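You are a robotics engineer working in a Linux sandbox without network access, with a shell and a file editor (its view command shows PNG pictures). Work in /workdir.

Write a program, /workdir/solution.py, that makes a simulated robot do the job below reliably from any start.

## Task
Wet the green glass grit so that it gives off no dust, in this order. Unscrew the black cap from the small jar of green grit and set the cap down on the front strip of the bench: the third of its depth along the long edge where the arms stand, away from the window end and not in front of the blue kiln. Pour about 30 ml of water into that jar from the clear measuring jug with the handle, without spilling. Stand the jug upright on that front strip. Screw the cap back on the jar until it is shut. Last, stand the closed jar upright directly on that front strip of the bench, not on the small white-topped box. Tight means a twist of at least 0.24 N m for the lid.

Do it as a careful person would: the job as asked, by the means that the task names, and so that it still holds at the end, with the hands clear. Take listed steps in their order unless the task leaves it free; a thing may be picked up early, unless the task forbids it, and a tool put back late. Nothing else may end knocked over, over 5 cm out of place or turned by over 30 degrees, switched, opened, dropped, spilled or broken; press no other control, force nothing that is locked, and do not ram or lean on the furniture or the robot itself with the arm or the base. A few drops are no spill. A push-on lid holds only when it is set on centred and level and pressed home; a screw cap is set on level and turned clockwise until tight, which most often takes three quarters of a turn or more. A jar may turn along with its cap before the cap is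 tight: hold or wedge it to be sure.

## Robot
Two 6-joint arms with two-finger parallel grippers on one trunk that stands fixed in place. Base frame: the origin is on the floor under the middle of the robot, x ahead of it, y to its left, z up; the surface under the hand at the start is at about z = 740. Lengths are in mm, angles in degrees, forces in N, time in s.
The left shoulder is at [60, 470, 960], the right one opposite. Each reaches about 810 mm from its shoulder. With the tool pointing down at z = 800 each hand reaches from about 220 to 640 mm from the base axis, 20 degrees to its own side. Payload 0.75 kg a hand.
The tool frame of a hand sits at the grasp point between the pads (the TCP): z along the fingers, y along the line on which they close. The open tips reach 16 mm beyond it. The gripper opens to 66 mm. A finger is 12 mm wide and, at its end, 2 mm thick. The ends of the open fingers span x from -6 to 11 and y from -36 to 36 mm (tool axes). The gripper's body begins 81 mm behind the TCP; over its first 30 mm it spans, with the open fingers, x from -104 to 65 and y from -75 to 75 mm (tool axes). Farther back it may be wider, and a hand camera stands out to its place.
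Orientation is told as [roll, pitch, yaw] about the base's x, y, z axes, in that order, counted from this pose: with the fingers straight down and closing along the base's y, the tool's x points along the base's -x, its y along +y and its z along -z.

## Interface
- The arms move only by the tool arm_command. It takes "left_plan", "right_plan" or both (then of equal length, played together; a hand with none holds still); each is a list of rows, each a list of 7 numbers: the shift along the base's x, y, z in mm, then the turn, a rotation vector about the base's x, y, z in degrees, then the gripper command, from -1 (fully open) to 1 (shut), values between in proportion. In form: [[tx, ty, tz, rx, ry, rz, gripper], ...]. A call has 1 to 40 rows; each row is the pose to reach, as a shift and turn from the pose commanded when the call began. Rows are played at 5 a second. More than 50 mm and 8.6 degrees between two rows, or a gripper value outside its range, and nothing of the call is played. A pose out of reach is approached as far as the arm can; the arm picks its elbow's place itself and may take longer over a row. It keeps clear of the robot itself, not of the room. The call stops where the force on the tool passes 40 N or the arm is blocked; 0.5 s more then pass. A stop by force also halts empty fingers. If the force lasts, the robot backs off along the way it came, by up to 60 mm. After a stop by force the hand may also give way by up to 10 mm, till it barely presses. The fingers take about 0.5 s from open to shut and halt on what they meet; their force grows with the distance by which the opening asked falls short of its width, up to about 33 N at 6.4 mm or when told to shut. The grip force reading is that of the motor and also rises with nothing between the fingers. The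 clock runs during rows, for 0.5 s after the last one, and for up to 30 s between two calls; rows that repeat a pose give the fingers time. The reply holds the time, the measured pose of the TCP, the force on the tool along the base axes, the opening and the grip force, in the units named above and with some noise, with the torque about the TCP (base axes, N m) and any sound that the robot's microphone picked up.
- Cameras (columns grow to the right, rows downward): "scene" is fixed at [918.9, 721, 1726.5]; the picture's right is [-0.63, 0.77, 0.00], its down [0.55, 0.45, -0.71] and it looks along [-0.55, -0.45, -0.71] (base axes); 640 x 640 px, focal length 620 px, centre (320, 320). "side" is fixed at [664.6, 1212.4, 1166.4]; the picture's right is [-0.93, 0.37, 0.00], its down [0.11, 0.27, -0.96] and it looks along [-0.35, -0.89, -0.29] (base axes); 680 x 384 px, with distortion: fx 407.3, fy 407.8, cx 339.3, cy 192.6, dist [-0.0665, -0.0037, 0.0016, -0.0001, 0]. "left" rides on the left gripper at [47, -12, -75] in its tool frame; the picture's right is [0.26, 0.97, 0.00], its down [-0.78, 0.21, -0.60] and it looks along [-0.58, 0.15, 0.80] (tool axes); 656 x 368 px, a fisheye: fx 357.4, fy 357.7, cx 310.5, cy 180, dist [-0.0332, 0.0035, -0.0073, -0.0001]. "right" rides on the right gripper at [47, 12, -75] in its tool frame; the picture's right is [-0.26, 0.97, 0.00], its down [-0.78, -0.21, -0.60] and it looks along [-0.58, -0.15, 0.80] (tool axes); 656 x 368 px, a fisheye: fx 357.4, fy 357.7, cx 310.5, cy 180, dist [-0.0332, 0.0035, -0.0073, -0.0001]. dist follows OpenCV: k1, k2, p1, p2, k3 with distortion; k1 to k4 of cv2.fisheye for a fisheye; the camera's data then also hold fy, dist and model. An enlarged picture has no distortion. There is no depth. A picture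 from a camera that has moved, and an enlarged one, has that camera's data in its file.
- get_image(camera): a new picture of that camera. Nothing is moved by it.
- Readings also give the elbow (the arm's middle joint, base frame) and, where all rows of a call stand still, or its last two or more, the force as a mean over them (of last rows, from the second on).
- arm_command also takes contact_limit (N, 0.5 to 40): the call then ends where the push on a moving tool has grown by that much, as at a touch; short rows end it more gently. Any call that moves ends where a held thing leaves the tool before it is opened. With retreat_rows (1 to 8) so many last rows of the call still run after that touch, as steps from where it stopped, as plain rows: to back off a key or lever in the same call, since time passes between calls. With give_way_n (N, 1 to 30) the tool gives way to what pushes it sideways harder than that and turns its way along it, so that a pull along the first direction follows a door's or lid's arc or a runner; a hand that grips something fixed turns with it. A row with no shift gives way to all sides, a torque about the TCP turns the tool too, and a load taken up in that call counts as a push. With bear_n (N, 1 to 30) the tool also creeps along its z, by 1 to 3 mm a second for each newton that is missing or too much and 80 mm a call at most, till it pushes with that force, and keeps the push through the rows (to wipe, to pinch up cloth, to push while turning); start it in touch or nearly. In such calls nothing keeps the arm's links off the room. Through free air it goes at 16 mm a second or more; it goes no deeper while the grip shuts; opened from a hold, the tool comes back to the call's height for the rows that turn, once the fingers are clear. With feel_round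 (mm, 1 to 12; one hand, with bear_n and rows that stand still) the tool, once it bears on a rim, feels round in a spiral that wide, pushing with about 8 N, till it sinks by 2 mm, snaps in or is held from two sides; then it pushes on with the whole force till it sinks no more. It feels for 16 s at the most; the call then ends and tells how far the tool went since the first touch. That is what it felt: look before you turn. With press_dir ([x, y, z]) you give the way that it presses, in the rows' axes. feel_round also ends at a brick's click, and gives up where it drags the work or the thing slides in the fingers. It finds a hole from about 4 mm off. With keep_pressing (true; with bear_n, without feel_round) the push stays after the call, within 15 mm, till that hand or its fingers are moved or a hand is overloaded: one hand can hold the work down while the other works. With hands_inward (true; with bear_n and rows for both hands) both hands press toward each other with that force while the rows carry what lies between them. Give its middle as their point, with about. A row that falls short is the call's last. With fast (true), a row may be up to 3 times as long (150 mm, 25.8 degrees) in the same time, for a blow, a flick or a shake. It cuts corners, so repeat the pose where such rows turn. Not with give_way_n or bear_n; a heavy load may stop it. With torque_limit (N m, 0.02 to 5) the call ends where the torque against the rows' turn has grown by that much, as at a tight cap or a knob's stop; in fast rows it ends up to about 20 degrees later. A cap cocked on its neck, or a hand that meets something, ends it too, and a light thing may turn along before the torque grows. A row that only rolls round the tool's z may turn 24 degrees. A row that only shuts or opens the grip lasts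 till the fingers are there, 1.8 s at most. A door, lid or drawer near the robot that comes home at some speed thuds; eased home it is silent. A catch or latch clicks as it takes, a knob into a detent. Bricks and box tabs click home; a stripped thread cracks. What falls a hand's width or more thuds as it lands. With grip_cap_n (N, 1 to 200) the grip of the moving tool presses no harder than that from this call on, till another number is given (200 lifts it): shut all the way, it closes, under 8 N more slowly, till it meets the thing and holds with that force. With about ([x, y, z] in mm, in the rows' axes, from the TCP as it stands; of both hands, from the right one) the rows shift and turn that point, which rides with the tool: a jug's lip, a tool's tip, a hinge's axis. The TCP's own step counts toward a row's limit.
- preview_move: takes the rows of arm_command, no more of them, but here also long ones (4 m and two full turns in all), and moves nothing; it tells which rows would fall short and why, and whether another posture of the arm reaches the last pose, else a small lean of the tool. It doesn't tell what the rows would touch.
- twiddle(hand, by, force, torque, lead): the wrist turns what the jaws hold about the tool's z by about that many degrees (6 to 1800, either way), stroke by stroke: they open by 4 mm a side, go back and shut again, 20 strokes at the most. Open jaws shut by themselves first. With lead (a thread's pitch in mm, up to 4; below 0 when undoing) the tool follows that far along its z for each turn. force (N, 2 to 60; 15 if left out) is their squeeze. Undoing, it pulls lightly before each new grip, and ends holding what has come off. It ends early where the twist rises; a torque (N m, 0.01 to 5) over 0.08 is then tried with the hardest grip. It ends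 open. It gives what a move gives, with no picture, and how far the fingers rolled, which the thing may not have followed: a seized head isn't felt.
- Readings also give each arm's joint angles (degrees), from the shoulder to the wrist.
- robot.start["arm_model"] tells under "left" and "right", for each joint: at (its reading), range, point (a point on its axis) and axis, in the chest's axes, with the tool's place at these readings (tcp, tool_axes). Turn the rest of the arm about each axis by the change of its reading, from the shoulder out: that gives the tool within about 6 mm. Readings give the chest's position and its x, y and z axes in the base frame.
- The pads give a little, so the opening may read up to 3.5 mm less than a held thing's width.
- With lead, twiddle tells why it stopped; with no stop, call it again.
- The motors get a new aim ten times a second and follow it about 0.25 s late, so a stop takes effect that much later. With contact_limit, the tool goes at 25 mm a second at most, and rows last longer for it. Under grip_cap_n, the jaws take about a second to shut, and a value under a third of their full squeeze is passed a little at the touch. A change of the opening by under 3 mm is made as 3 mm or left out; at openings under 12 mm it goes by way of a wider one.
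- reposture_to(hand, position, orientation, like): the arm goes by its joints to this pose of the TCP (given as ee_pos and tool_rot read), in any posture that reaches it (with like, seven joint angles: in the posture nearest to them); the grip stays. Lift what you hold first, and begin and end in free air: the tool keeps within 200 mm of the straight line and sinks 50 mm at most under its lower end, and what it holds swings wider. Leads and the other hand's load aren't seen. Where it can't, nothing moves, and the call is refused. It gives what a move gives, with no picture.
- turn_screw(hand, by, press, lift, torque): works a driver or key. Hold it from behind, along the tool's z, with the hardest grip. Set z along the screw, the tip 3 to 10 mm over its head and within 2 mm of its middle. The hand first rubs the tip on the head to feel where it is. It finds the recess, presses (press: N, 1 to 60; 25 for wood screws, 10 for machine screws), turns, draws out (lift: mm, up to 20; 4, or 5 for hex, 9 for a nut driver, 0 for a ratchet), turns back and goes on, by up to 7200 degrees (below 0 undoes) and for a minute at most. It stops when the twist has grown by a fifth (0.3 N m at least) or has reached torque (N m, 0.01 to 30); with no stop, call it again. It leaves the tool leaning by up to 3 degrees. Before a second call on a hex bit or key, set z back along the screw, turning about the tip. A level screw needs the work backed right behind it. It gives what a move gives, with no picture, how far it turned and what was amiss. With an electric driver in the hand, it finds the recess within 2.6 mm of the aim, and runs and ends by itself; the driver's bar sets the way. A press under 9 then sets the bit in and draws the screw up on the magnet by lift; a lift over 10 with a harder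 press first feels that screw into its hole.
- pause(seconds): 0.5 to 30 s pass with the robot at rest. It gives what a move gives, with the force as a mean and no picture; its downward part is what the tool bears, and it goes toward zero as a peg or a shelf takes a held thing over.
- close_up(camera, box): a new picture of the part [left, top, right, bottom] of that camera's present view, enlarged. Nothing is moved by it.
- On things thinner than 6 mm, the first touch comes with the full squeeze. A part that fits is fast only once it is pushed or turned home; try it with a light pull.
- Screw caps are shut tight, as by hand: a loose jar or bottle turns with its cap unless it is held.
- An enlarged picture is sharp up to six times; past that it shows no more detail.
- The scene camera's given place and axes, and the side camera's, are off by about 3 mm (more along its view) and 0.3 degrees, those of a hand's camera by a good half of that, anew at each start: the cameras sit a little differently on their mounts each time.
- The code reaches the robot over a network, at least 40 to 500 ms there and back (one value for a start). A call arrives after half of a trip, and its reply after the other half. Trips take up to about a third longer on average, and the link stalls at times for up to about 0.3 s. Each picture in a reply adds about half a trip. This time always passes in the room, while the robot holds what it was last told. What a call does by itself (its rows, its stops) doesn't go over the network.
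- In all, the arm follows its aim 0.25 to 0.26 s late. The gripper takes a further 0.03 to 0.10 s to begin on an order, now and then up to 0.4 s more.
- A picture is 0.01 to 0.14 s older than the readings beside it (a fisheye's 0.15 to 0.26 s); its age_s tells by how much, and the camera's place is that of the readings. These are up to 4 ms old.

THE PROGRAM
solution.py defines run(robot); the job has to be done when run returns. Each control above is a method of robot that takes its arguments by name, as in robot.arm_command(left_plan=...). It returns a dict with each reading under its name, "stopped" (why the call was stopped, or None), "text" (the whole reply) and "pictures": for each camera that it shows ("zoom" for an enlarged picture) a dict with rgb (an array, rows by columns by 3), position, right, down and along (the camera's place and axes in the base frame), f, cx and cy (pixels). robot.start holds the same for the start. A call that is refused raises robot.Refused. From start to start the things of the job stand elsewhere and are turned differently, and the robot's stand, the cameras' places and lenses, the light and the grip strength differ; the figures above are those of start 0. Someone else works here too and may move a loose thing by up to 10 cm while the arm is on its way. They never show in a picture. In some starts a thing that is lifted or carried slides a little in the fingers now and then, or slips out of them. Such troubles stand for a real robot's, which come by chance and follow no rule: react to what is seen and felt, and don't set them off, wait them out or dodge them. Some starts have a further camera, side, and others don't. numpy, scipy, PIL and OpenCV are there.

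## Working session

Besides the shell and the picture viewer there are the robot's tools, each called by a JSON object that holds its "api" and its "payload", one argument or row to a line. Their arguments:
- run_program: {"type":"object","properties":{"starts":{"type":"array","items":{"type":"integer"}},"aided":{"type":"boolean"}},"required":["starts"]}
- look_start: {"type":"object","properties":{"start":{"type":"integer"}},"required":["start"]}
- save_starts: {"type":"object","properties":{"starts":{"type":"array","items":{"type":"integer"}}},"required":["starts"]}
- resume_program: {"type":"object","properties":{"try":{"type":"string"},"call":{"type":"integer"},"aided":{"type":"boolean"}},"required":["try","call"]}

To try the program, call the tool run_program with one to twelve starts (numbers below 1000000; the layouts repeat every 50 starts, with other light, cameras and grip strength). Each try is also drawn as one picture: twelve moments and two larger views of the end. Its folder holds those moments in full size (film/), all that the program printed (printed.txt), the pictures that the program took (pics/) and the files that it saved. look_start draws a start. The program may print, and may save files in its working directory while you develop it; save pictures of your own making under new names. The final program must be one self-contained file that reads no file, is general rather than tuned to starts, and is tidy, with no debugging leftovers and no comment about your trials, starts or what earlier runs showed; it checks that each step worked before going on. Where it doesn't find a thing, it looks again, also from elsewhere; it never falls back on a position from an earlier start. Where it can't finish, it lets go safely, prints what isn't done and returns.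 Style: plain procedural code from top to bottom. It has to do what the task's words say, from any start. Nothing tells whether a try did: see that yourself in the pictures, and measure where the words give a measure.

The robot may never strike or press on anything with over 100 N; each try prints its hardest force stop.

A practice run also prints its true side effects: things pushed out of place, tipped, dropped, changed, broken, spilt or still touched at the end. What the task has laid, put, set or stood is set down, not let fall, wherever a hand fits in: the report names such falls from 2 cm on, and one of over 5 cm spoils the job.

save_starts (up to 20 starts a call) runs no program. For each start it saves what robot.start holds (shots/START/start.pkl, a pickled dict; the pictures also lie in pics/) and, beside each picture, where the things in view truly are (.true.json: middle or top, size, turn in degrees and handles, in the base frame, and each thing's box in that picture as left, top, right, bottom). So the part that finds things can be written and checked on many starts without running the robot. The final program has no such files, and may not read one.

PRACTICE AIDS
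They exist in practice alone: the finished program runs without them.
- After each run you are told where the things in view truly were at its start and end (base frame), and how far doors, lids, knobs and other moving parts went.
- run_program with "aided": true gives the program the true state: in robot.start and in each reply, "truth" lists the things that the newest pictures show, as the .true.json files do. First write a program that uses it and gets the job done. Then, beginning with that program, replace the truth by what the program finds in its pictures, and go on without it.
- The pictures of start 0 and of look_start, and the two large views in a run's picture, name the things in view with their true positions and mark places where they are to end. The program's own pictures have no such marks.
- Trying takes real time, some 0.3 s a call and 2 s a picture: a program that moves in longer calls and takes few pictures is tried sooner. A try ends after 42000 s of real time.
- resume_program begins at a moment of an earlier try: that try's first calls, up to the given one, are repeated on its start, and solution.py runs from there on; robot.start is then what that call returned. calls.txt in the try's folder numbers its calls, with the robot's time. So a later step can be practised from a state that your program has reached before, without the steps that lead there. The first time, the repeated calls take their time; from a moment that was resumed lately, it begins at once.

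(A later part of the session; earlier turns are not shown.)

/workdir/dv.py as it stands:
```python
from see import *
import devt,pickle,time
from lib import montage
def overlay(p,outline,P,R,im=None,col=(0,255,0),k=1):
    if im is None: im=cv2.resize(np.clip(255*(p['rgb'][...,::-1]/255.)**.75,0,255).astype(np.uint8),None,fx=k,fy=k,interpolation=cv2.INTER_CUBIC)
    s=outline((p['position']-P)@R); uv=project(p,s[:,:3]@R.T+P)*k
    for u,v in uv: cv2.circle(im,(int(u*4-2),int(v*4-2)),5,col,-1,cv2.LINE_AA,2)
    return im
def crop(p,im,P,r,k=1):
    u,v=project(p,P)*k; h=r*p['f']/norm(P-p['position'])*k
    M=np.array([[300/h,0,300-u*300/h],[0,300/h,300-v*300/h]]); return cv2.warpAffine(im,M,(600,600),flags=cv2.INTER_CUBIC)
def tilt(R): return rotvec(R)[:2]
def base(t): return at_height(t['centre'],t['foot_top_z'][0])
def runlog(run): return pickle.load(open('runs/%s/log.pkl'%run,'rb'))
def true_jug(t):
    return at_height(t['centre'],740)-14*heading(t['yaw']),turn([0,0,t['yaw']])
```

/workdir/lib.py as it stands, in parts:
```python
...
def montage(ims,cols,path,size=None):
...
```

View /workdir/view/a.png

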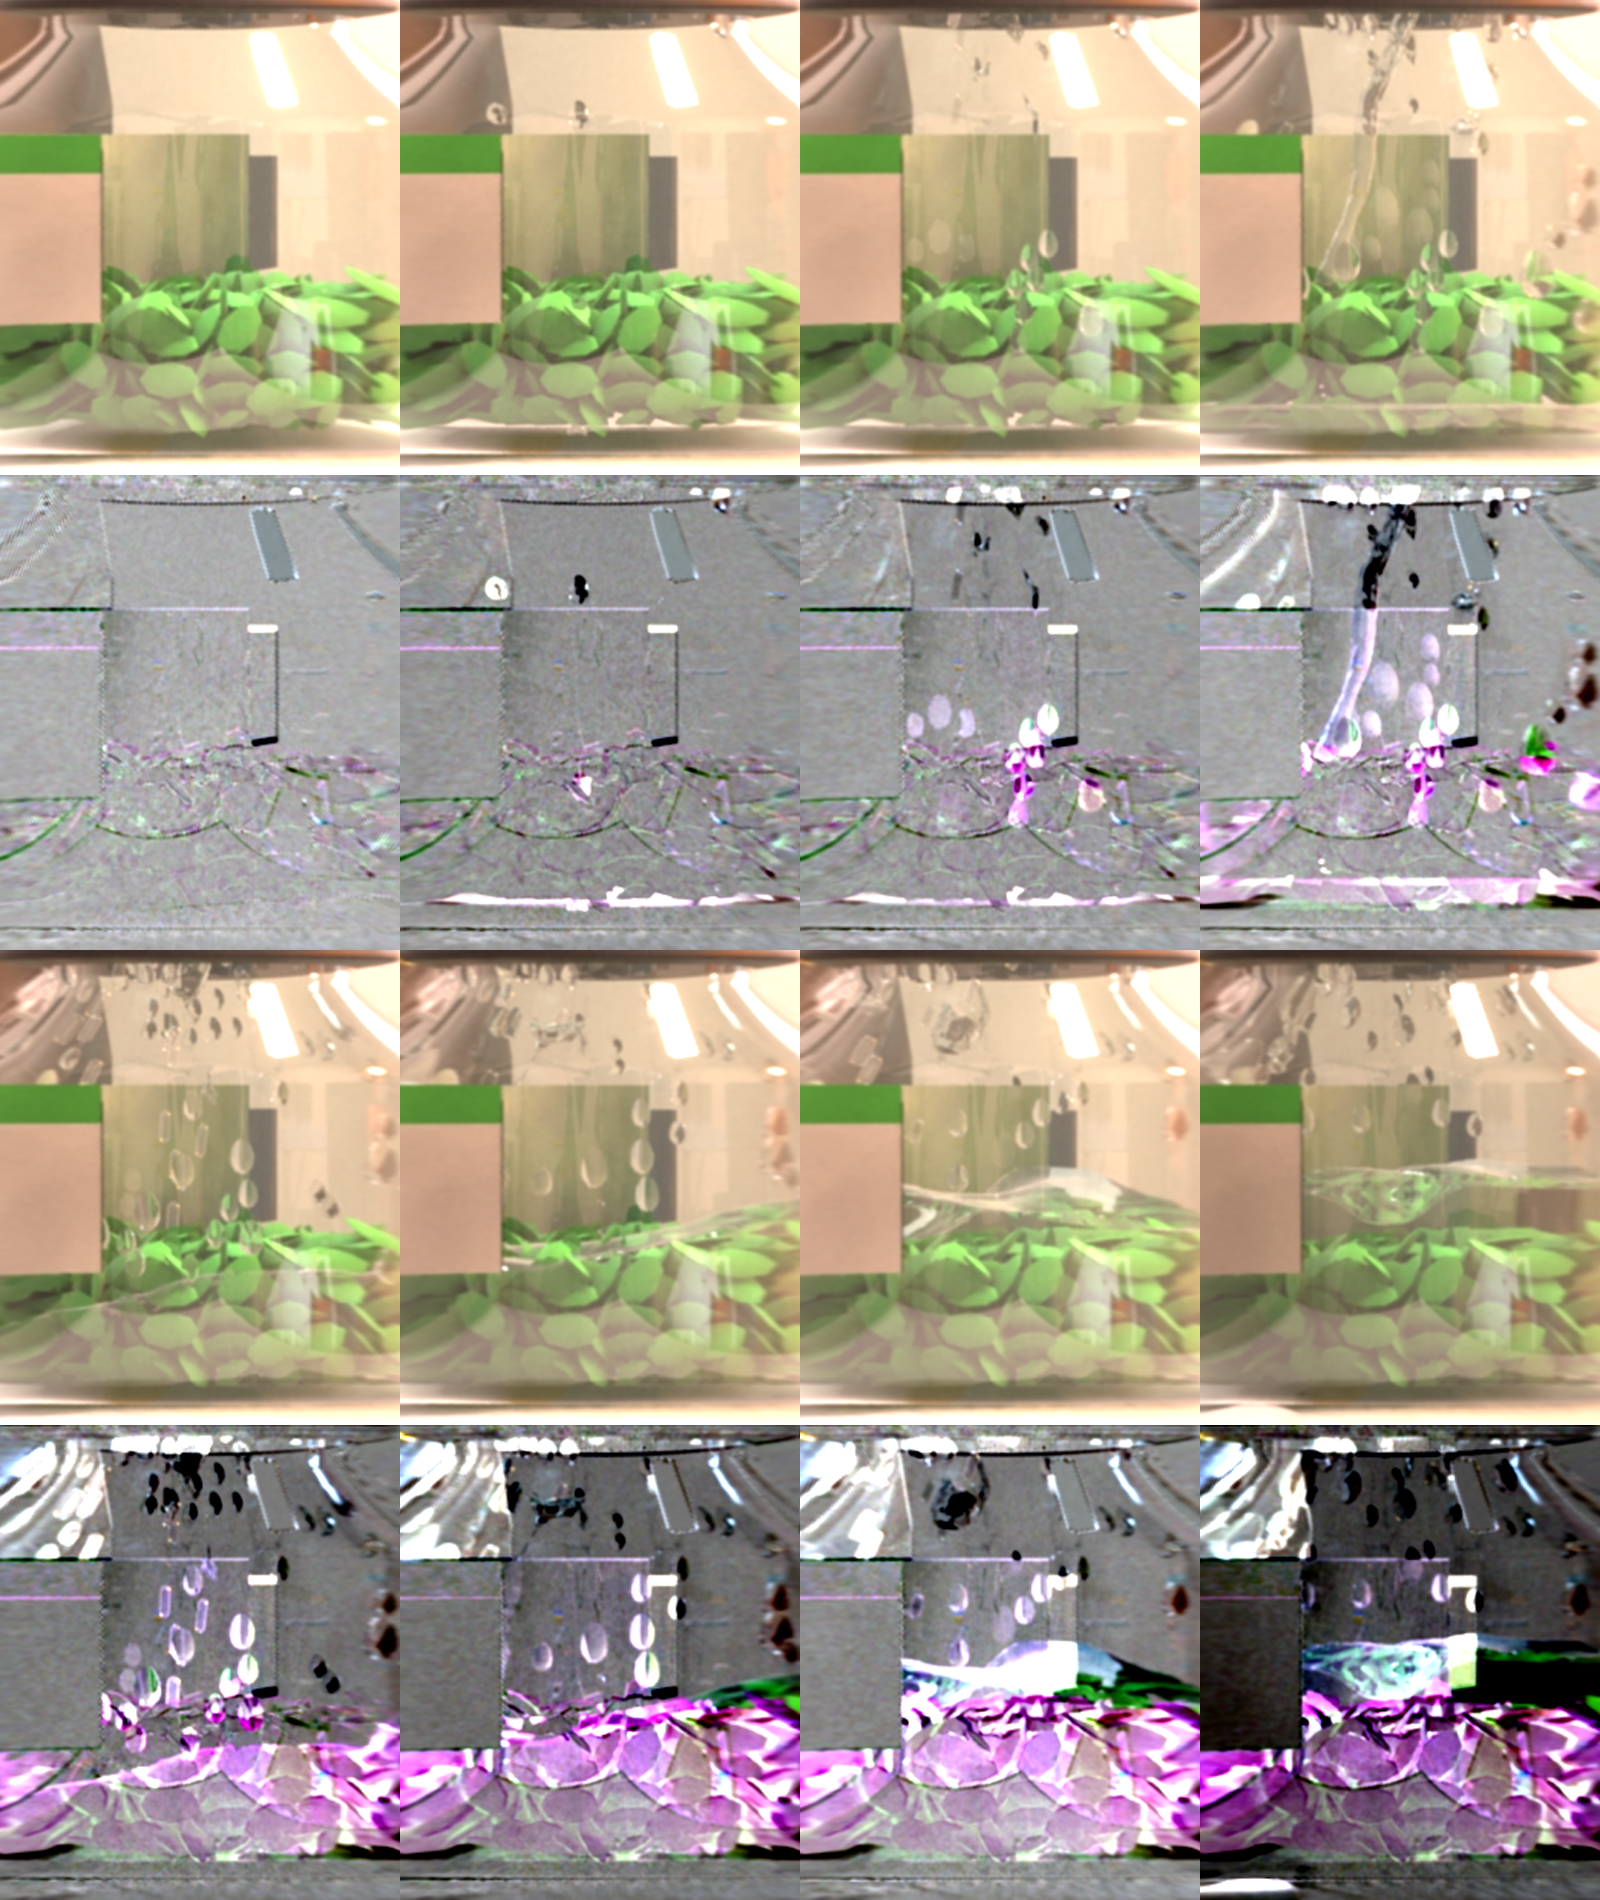

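View /workdir/view/b.png

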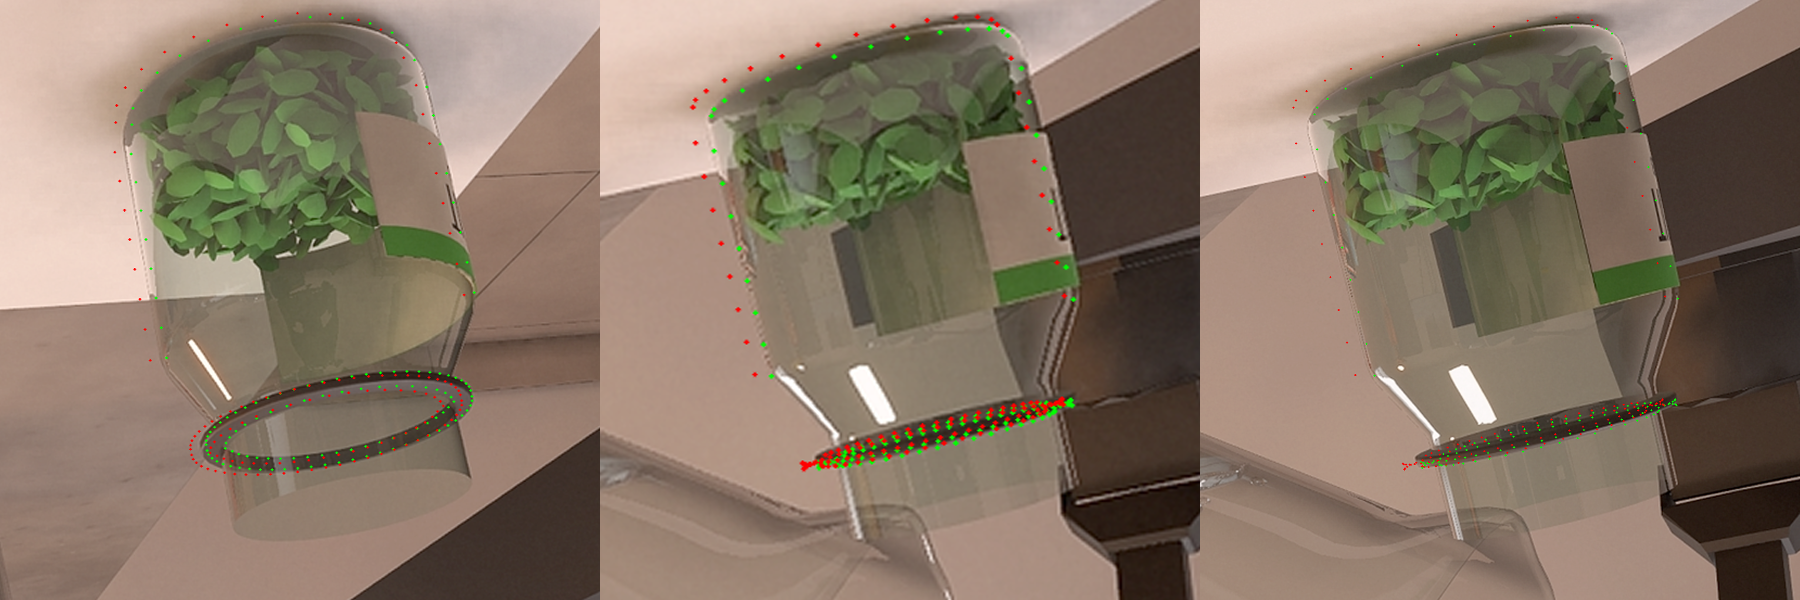

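```bash
cd /workdir && cat > t13.py <<'E'
from dv import *
L=runlog('025_start1'); M=runlog('024_start0')
print([(i,e['call'],e['camera'],e['tag']) for i,e in enumerate(M)])
ims=[]
for e,J in ((L[8],[434.4,-155.4,806]),(L[10],[434.9,-158,808]),(L[57],[432,-157,806]),(L[58],[432,-157,806]),(L[59],[441,-319,742]),(M[-9],[377,-103,806]),(M[-8],[377,-103,806]),(M[-7],[377,-103,806])):
    p=e['picture']; print(e['call'],e['camera'],e['truth'].get('lid'))
    im=np.clip(255*(p['rgb'][...,::-1]/255.)**.55,0,255).astype(np.uint8)
    ims.append(crop(p,im,np.array(J)+62*UP,36))
montage(ims,4,'view/a.png',480)
E
python3 t13.py
```

```text
[(0, 205, 'left', 'body'), (1, 206, 'right', 'body'), (2, 208, 'left', 'tell'), (3, 210, 'left', 'tell'), (4, 218, 'left', 'tell'), (5, 221, 'left', 'tell'), (6, 226, 'left', 'tell'), (7, 229, 'left', 'tell'), (8, 232, 'left', 'tell'), (9, 235, 'left', 'tell'), (10, 237, 'left', 'tell'), (11, 239, 'left', 'tell'), (12, 243, 'left', 'body'), (13, 246, 'left', 'tell'), (14, 248, 'left', 'tell'), (15, 255, 'left', 'body'), (16, 257, 'right', 'body'), (17, 261, 'right', 'body'), (18, 263, 'right', 'body'), (19, 264, 'scene', 'body'), (20, 266, 'right', 'body'), (21, 271, 'right', 'body'), (22, 274, 'right', 'body')]
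29 left_zoom {'name': 'lid', 'centre': [430.0, -150.0, 876.0], 'size': [44.0, 44.0, 13.0], 'yaw': -90.0, 'tilt': 0, 'foot_top_z': [869.0, 882.0]}
42 left {'name': 'lid', 'centre': [430.0, -155.0, 889.0], 'size': [44.0, 44.0, 13.0], 'yaw': -131.0, 'tilt': 1, 'foot_top_z': [883.0, 896.0]}
170 left {'name': 'lid', 'centre': [427.0, -152.0, 879.0], 'size': [44.0, 44.0, 13.0], 'yaw': -133.0, 'tilt': 0, 'foot_top_z': [872.0, 886.0]}
173 left {'name': 'lid', 'centre': [427.0, -152.0, 878.0], 'size': [44.0, 44.0, 13.0], 'yaw': 101.0, 'tilt': 1, 'foot_top_z': [871.0, 885.0]}
184 right_zoom {'name': 'lid', 'centre': [436.0, -315.0, 812.0], 'size': [44.0, 44.0, 13.0], 'yaw': 79.0, 'tilt': 0, 'foot_top_z': [805.0, 818.0]}
248 left {'name': 'lid', 'centre': [378.0, -104.0, 877.0], 'size': [44.0, 44.0, 13.0], 'yaw': 74.0, 'tilt': 2, 'foot_top_z': [869.0, 884.0]}
255 left {'name': 'lid', 'centre': [378.0, -104.0, 876.0], 'size': [44.0, 44.0, 13.0], 'yaw': 74.0, 'tilt': 2, 'foot_top_z': [869.0, 884.0]}
257 right {'name': 'lid', 'centre': [377.0, -103.0, 876.0], 'size': [44.0, 44.0, 13.0], 'yaw': 74.0, 'tilt': 1, 'foot_top_z': [869.0, 883.0]}
```

View /workdir/view/a.png

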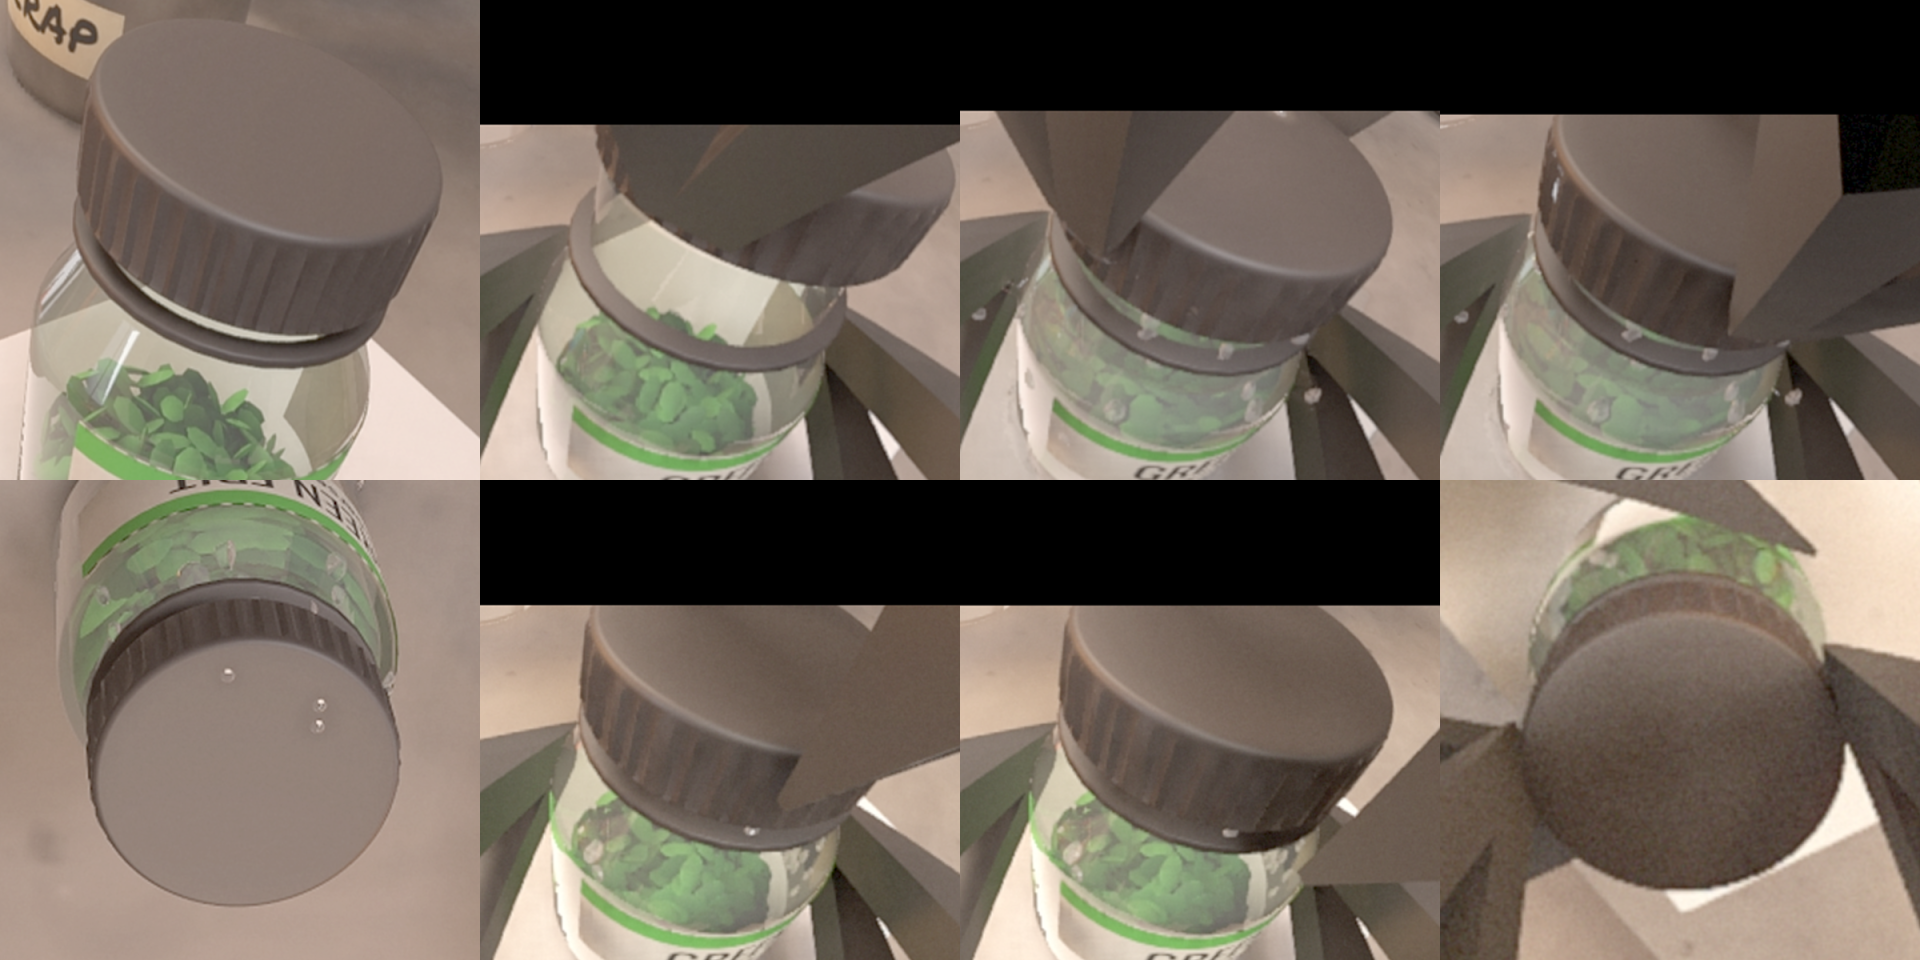

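```bash
cd /workdir && wc -l *.py && cat arm.py
```

```text
    51 ana1.py
    19 ana2.py
    44 ana3.py
   332 arm.py
   359 core.py
    65 devt.py
    16 dv.py
   535 job.py
   134 job0.py
    13 lg.py
   112 lib.py
   108 old_fitting.py
   255 see.py
    11 sheet.py
     4 solution.py
    18 t1.py
    27 t10.py
     8 t11.py
    20 t12.py
     9 t13.py
    16 t2.py
     8 t3.py
    12 t4.py
    23 t5.py
    20 t6.py
    10 t7.py
    30 t8.py
    19 t9.py
    34 vis.py
  2312 total
import time

import cv2
import numpy as np
from scipy.optimize import least_squares
from scipy.spatial.transform import Rotation

UP = np.array([0., 0., 1.])
DOWNWARD = np.diag([-1., 1., -1.])
LEVEL = np.eye(3)
JOINTS = [0, 1, 3, 4, 5, 6]
SLACK = np.array([.08, .9, .2, .1, .06, .12])
SHOULDER = {'left': np.array([60., 470., 0.]), 'right': np.array([60., -470., 0.])}
BENCH = 740.
BOX_TOP = BENCH + 66
CAP_SEAT = 64.5
S = {}


class Stuck(Exception):
    """The job cannot go on."""


class Missed(Stuck):
    """A step did not work and is worth another try."""


def turn(vector):
    return cv2.Rodrigues(np.radians(np.array(vector, float)))[0]


def rotvec(matrix):
    return Rotation.from_matrix(matrix).as_rotvec(degrees=True)


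def norm(v):
    return float(np.linalg.norm(v))


def wrap(degrees):
    return (degrees + 180) % 360 - 180


def heading(degrees):
    a = np.radians(degrees)
    return np.stack([np.cos(a), np.sin(a), 0 * a], -1)


def bearing(v):
    return float(np.degrees(np.arctan2(v[1], v[0])))


def course_to(hand, point):
    return bearing(point - SHOULDER[hand])


def at_height(point, z):
    return np.array([point[0], point[1], z], float)


def aim(course, dip, roll=0.):
    """Tool axes whose fingers point along a compass course, dipped below level and rolled."""
    return turn([0, 0, course]) @ turn([0, dip - 90, 0]) @ DOWNWARD @ turn([0, 0, roll])


def forward(hand, q, errors=None):
    """Tool pose at joint angles q; errors are six joint offsets, a tool shift and a base shift."""
    model = S['model'][hand]
    angles = q - model['at'] + (0 if errors is None else errors[:6])
    R, t = np.eye(3), np.zeros(3)
    for axis, angle, point in zip(model['axis'], angles, model['point']):
        step = turn(axis * angle)
        t, R = t + R @ (point - step @ point), R @ step
    P, R = R @ model['tcp'] + t, R @ model['tool']
    return (P, R) if errors is None else (P + R @ errors[6:9] + errors[9:], R)


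def joints(hand):
    return np.array(S['now'][hand + '_joint angles'])[JOINTS]


def opening(hand):
    return S['now'][hand + '_opening']


def read_pose(hand):
    now = S['now']
    return (np.array(now[hand + '_ee_pos']),
            Rotation.from_euler('xyz', now[hand + '_tool_rot'], degrees=True).as_matrix() @ DOWNWARD)


def pose(hand):
    """The read tool pose with the calibration applied."""
    q = joints(hand)
    (P, R), (P0, R0), (P1, R1) = read_pose(hand), forward(hand, q), forward(hand, q, S['errors'][hand])
    return P + P1 - P0, R1 @ R0.T @ R


def inverse(hand, P, R, seed=None):
    """Joint angles nearest to the seed that give this pose, and how far they miss it."""
    low, high = S['model'][hand]['range'].T + np.outer([1, -1], [5, 1.5, 5, 5, 3, 5])
    seed = np.clip(joints(hand) if seed is None else seed, low + .1, high - .1)

    def miss(q):
        p, r = forward(hand, q, S['errors'][hand])
        return np.r_[p - P, 4 * rotvec(r @ R.T)]
    fit = least_squares(miss, seed, bounds=(low, high), xtol=1e-5, max_nfev=40)
    return fit.x, norm(fit.fun)


def call(control, **arguments):
    reply = getattr(S['robot'], control)(**arguments)
    if 'left_ee_pos' in reply:
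        S['now'] = reply
    S['moved'] |= {hand for hand in SHOULDER if hand + '_plan' in arguments or arguments.get('hand') == hand}
    return reply


def check_hold(hand):
    what, width = S['holds'][hand]
    if what and opening(hand) < width / 3:
        S['holds'][hand] = None, 0.
        raise Missed('the %s slipped out of the %s hand' % (what, hand))


def follow(hand, path, relax=True, **options):
    """Moves through the joint angles of the path, taking up each joint's friction as it reverses."""
    q, slack = joints(hand), S['slack'][hand]
    sag = S['aim'][hand] - q - slack
    stations = [(S['aim'][hand], slack)]
    for before, after in zip([q] + list(path), path):
        slack = np.clip(slack + 8 * (after - before), -SLACK, SLACK)
        last, goal = stations[-1][0], after + sag + slack
        (P0, R0), (P1, R1) = forward(hand, last), forward(hand, goal)
        n = int(max(norm(P1 - P0) / 46, norm(rotvec(R1 @ R0.T)) / 8.2)) + 1
        stations += [(last + (goal - last) * k / n, slack) for k in range(1, n + 1)]
    stations = stations[1:] + [stations[-1], (path[-1] + sag, 0 * slack)] * relax
    while stations:
        (P0, R0), rows, played = forward(hand, S['aim'][hand]), [], [S['aim'][hand]]
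        while stations and len(rows) < 40 and (not rows or norm(rows[-1][3:6]) < 165):
            S['aim'][hand], S['slack'][hand] = stations.pop(0)
            P, R = forward(hand, S['aim'][hand])
            rows.append([*map(float, P - P0), *map(float, rotvec(R @ R0.T)), S['grip'][hand]])
            played.append(S['aim'][hand])
        reply = call('arm_command', **{hand + '_plan': rows}, **options)
        if 'measured one' in reply['text']:
            S['aim'][hand], S['slack'][hand] = joints(hand), np.zeros(6)
        elif reply['stopped']:
            way = np.concatenate([np.linspace(a, b, 9) for a, b in zip(played, played[1:])])
            P, R = read_pose(hand)
            S['aim'][hand] = min(way, key=lambda q: norm(forward(hand, q)[0] - P) + norm(rotvec(forward(hand, q)[1] @ R.T)))
            S['slack'][hand] = np.zeros(6)
        elif 'out of reach' in reply['text']:
            S['aim'][hand] = joints(hand) + sag + S['slack'][hand]
        check_hold(hand)
        if reply['stopped']:
            break
    return reply['stopped']


def eased(n):
    """Fractions of a move that starts and ends gently and takes n rows at full speed."""
    speed = np.ones(n) if n < 3 else np.r_[.3, .7, np.ones(n - 2), .7, .3]
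    return np.cumsum(speed) / speed.sum()


def through(hand, poses):
    """Joint path through the poses, or None where the arm cannot take them."""
    path = [joints(hand)]
    for P, R in poses:
        q, miss = inverse(hand, P, R, path[-1])
        if miss > 6:
            return None
        path.append(q)
    return path[1:]


def move(hand, P, R, step=30., swing=6., within=None, **options):
    """Moves the tool along a straight line; with within, corrects until it is that near."""
    for _ in range(4):
        P0, R0 = forward(hand, joints(hand), S['errors'][hand])
        P1 = P + P0 - pose(hand)[0]
        twist = rotvec(R @ R0.T)
        n = int(max(norm(P1 - P0) / step, norm(twist) / swing)) + 1
        path = through(hand, [(P0 + (P1 - P0) * s, turn(twist * s) @ R0) for s in eased(n)])
        if path is None:
            raise Stuck('the %s arm cannot reach %s' % (hand, np.round(P)))
        stopped = follow(hand, path, **options)
        if stopped or within is None or norm((pose(hand)[0] - P) * [1, 1, .5]) < within:
            break
    return stopped


def shift(hand, by, **options):
    P, R = pose(hand)
    return move(hand, P + by, R, **options)


def travel(hand, q, step=40., swing=7.5):
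    """Moves all joints evenly to q."""
    q0 = joints(hand)
    poses = [forward(hand, q0 + (q - q0) * s) for s in np.linspace(0, 1, 11)]
    pace = max(max(norm(a[0] - b[0]) / step, norm(rotvec(a[1] @ b[1].T)) / swing) for a, b in zip(poses, poses[1:]))
    return follow(hand, [q0 + (q - q0) * s for s in eased(int(10 * pace) + 1)])


def reposture(hand, q):
    """Goes to q by the joints, also where the wrist has to bend the other way."""
    P, R = forward(hand, q)
    orientation = Rotation.from_matrix(R @ DOWNWARD).as_euler('xyz', degrees=True)
    try:
        reply = call('reposture_to', hand=hand, position=P.tolist(), orientation=orientation.tolist(),
                     like=np.insert(q, 2, 0).tolist())
    except S['robot'].Refused:
        return travel(hand, q)
    S['aim'][hand] = joints(hand) if reply['stopped'] else q
    S['slack'][hand] = np.clip(S['aim'][hand] - joints(hand), -SLACK, SLACK)
    check_hold(hand)
    return reply['stopped']


def roll(hand, angle, rise=0., step=8., **options):
    """Turns the last joint alone (clockwise from above is positive), rising as a thread would."""
    q, (P, R) = joints(hand), forward(hand, joints(hand), S['errors'][hand])
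    change = inverse(hand, P + rise * UP, R)[0] - q + np.eye(6)[5] * angle
    n = int(abs(angle) / step) + 1
    return follow(hand, [q + change * k / n for k in range(1, n + 1)], **options)


def fingers(hand, width, rows=3):
    S['grip'][hand] = float(np.clip(1 - width / 33, -1, 1))
    call('arm_command', **{hand + '_plan': [[0, 0, 0, 0, 0, 0, S['grip'][hand]]] * rows})
    return opening(hand)


def begin(robot):
    start = robot.start
    S.clear()
    S.update(robot=robot, now=start, view=dict(start['pictures']), model={}, mount={}, errors={}, sights={},
             grip={}, aim={}, slack={}, gape={}, holds={}, moved=set(), shut=True)
    chest = np.array(start['chest position'])
    for hand, model in start['arm_model'].items():
        axis = np.array(model['axis'])[JOINTS]
        S['model'][hand] = dict(axis=axis / np.linalg.norm(axis, axis=1)[:, None], at=np.array(model['at'])[JOINTS],
                                point=np.array(model['point'])[JOINTS] + chest, tcp=model['tcp'] + chest,
                                range=np.array(model['range'])[JOINTS],
                                tool=Rotation.from_matrix(np.array(model['tool_axes']).T).as_matrix())
        picture, (P, R) = start['pictures'][hand], read_pose(hand)
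        S['mount'][hand] = (R.T @ (picture['position'] - P), camera_axes(picture) @ R)
        S['errors'][hand], S['sights'][hand], S['grip'][hand] = np.zeros(12), [], -1.
        S['aim'][hand], S['slack'][hand] = inverse(hand, P, DOWNWARD)[0], np.zeros(6)
        S['gape'][hand], S['holds'][hand] = 66, (None, 0.)


def camera_axes(picture):
    return np.array([picture['right'], picture['down'], picture['along']])


def project(picture, points):
    d = (points - picture['position']) @ camera_axes(picture).T
    x, y, z = d[..., 0], d[..., 1], d[..., 2]
    if picture.get('model') == 'fisheye':
        r, k = np.hypot(x, y) + 1e-9, picture['dist']
        t = np.minimum(np.arctan2(r, z), 1.4)
        scale = t * (1 + k[0] * t ** 2 + k[1] * t ** 4 + k[2] * t ** 6 + k[3] * t ** 8) / r
    else:
        scale = 1 / np.maximum(z, 1.)
    return np.stack([picture['cx'] + picture['f'] * x * scale,
                     picture['cy'] + picture.get('fy', picture['f']) * y * scale], -1)


def sample(image, uv):
    flat = uv.reshape(-1, 2).astype(np.float32) - .5
    grid = np.resize(flat, (len(flat) // 1024 + 1, 1024, 2))
    values = cv2.remap(image, grid, None, cv2.INTER_LINEAR, borderMode=cv2.BORDER_REPLICATE)
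    return values.reshape((-1,) + image.shape[2:])[:len(flat)].reshape(uv.shape[:-1] + image.shape[2:])


def inside(picture, uv, margin=3):
    return ((uv > margin) & (uv < np.array(picture['rgb'].shape[1::-1]) - margin)).all(-1)


def shifted(picture, by, R, about):
    return dict(picture, position=about + by + R @ (picture['position'] - about),
                **{axis: R @ picture[axis] for axis in ('right', 'down', 'along')})


def corrected(camera, picture):
    if camera not in S['model']:
        return picture
    (P0, R0), (P1, R1) = read_pose(camera), pose(camera)
    return shifted(picture, P1 - P0, R1 @ R0.T, P0)


def settle(camera):
    """A picture is older than its readings, so a hand that has just moved has to stand for a moment."""
    if camera in S['moved']:
        time.sleep(.4)
        S['moved'].clear()


def look(camera):
    settle(camera)
    S['view'][camera] = corrected(camera, call('get_image', camera=camera)['pictures'][camera])
    return S['view'][camera]


def zoom(camera, point, radius):
    """An enlarged picture of what lies within the radius of the point."""
    settle(camera)
    view = S['view'][camera]
    if camera in S['model']:
        (P, R), (place, axes) = pose(camera), S['mount'][camera]
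        view = dict(view, position=P + R @ place, **dict(zip(('right', 'down', 'along'), axes @ R.T)))
    size = np.array(view['rgb'].shape[1::-1])
    half = radius * view['f'] / norm(point - view['position'])
    middle = np.clip(project(view, point), 10, size - 10)
    box = np.r_[np.maximum(middle - half, 0), np.minimum(middle + half, size)]
    return corrected(camera, call('close_up', camera=camera, box=box.tolist())['pictures']['zoom'])


def centre(hand, point, goal, within=.5):
    """Brings a point of the tool frame over the goal, by the waist and the wrist's pitch alone."""
    for _ in range(6):
        q, (P, R) = joints(hand), pose(hand)
        miss = (goal - P - R @ point)[:2]
        if norm(miss) < within:
            break
        steps = np.eye(6)[[0, 4]]
        places = [p + r @ point for p, r in (forward(hand, q + step) for step in (0, *steps))]
        follow(hand, [q + np.linalg.solve((places[1:] - places[0])[:, :2].T, miss) @ steps])
    return norm(miss)
```

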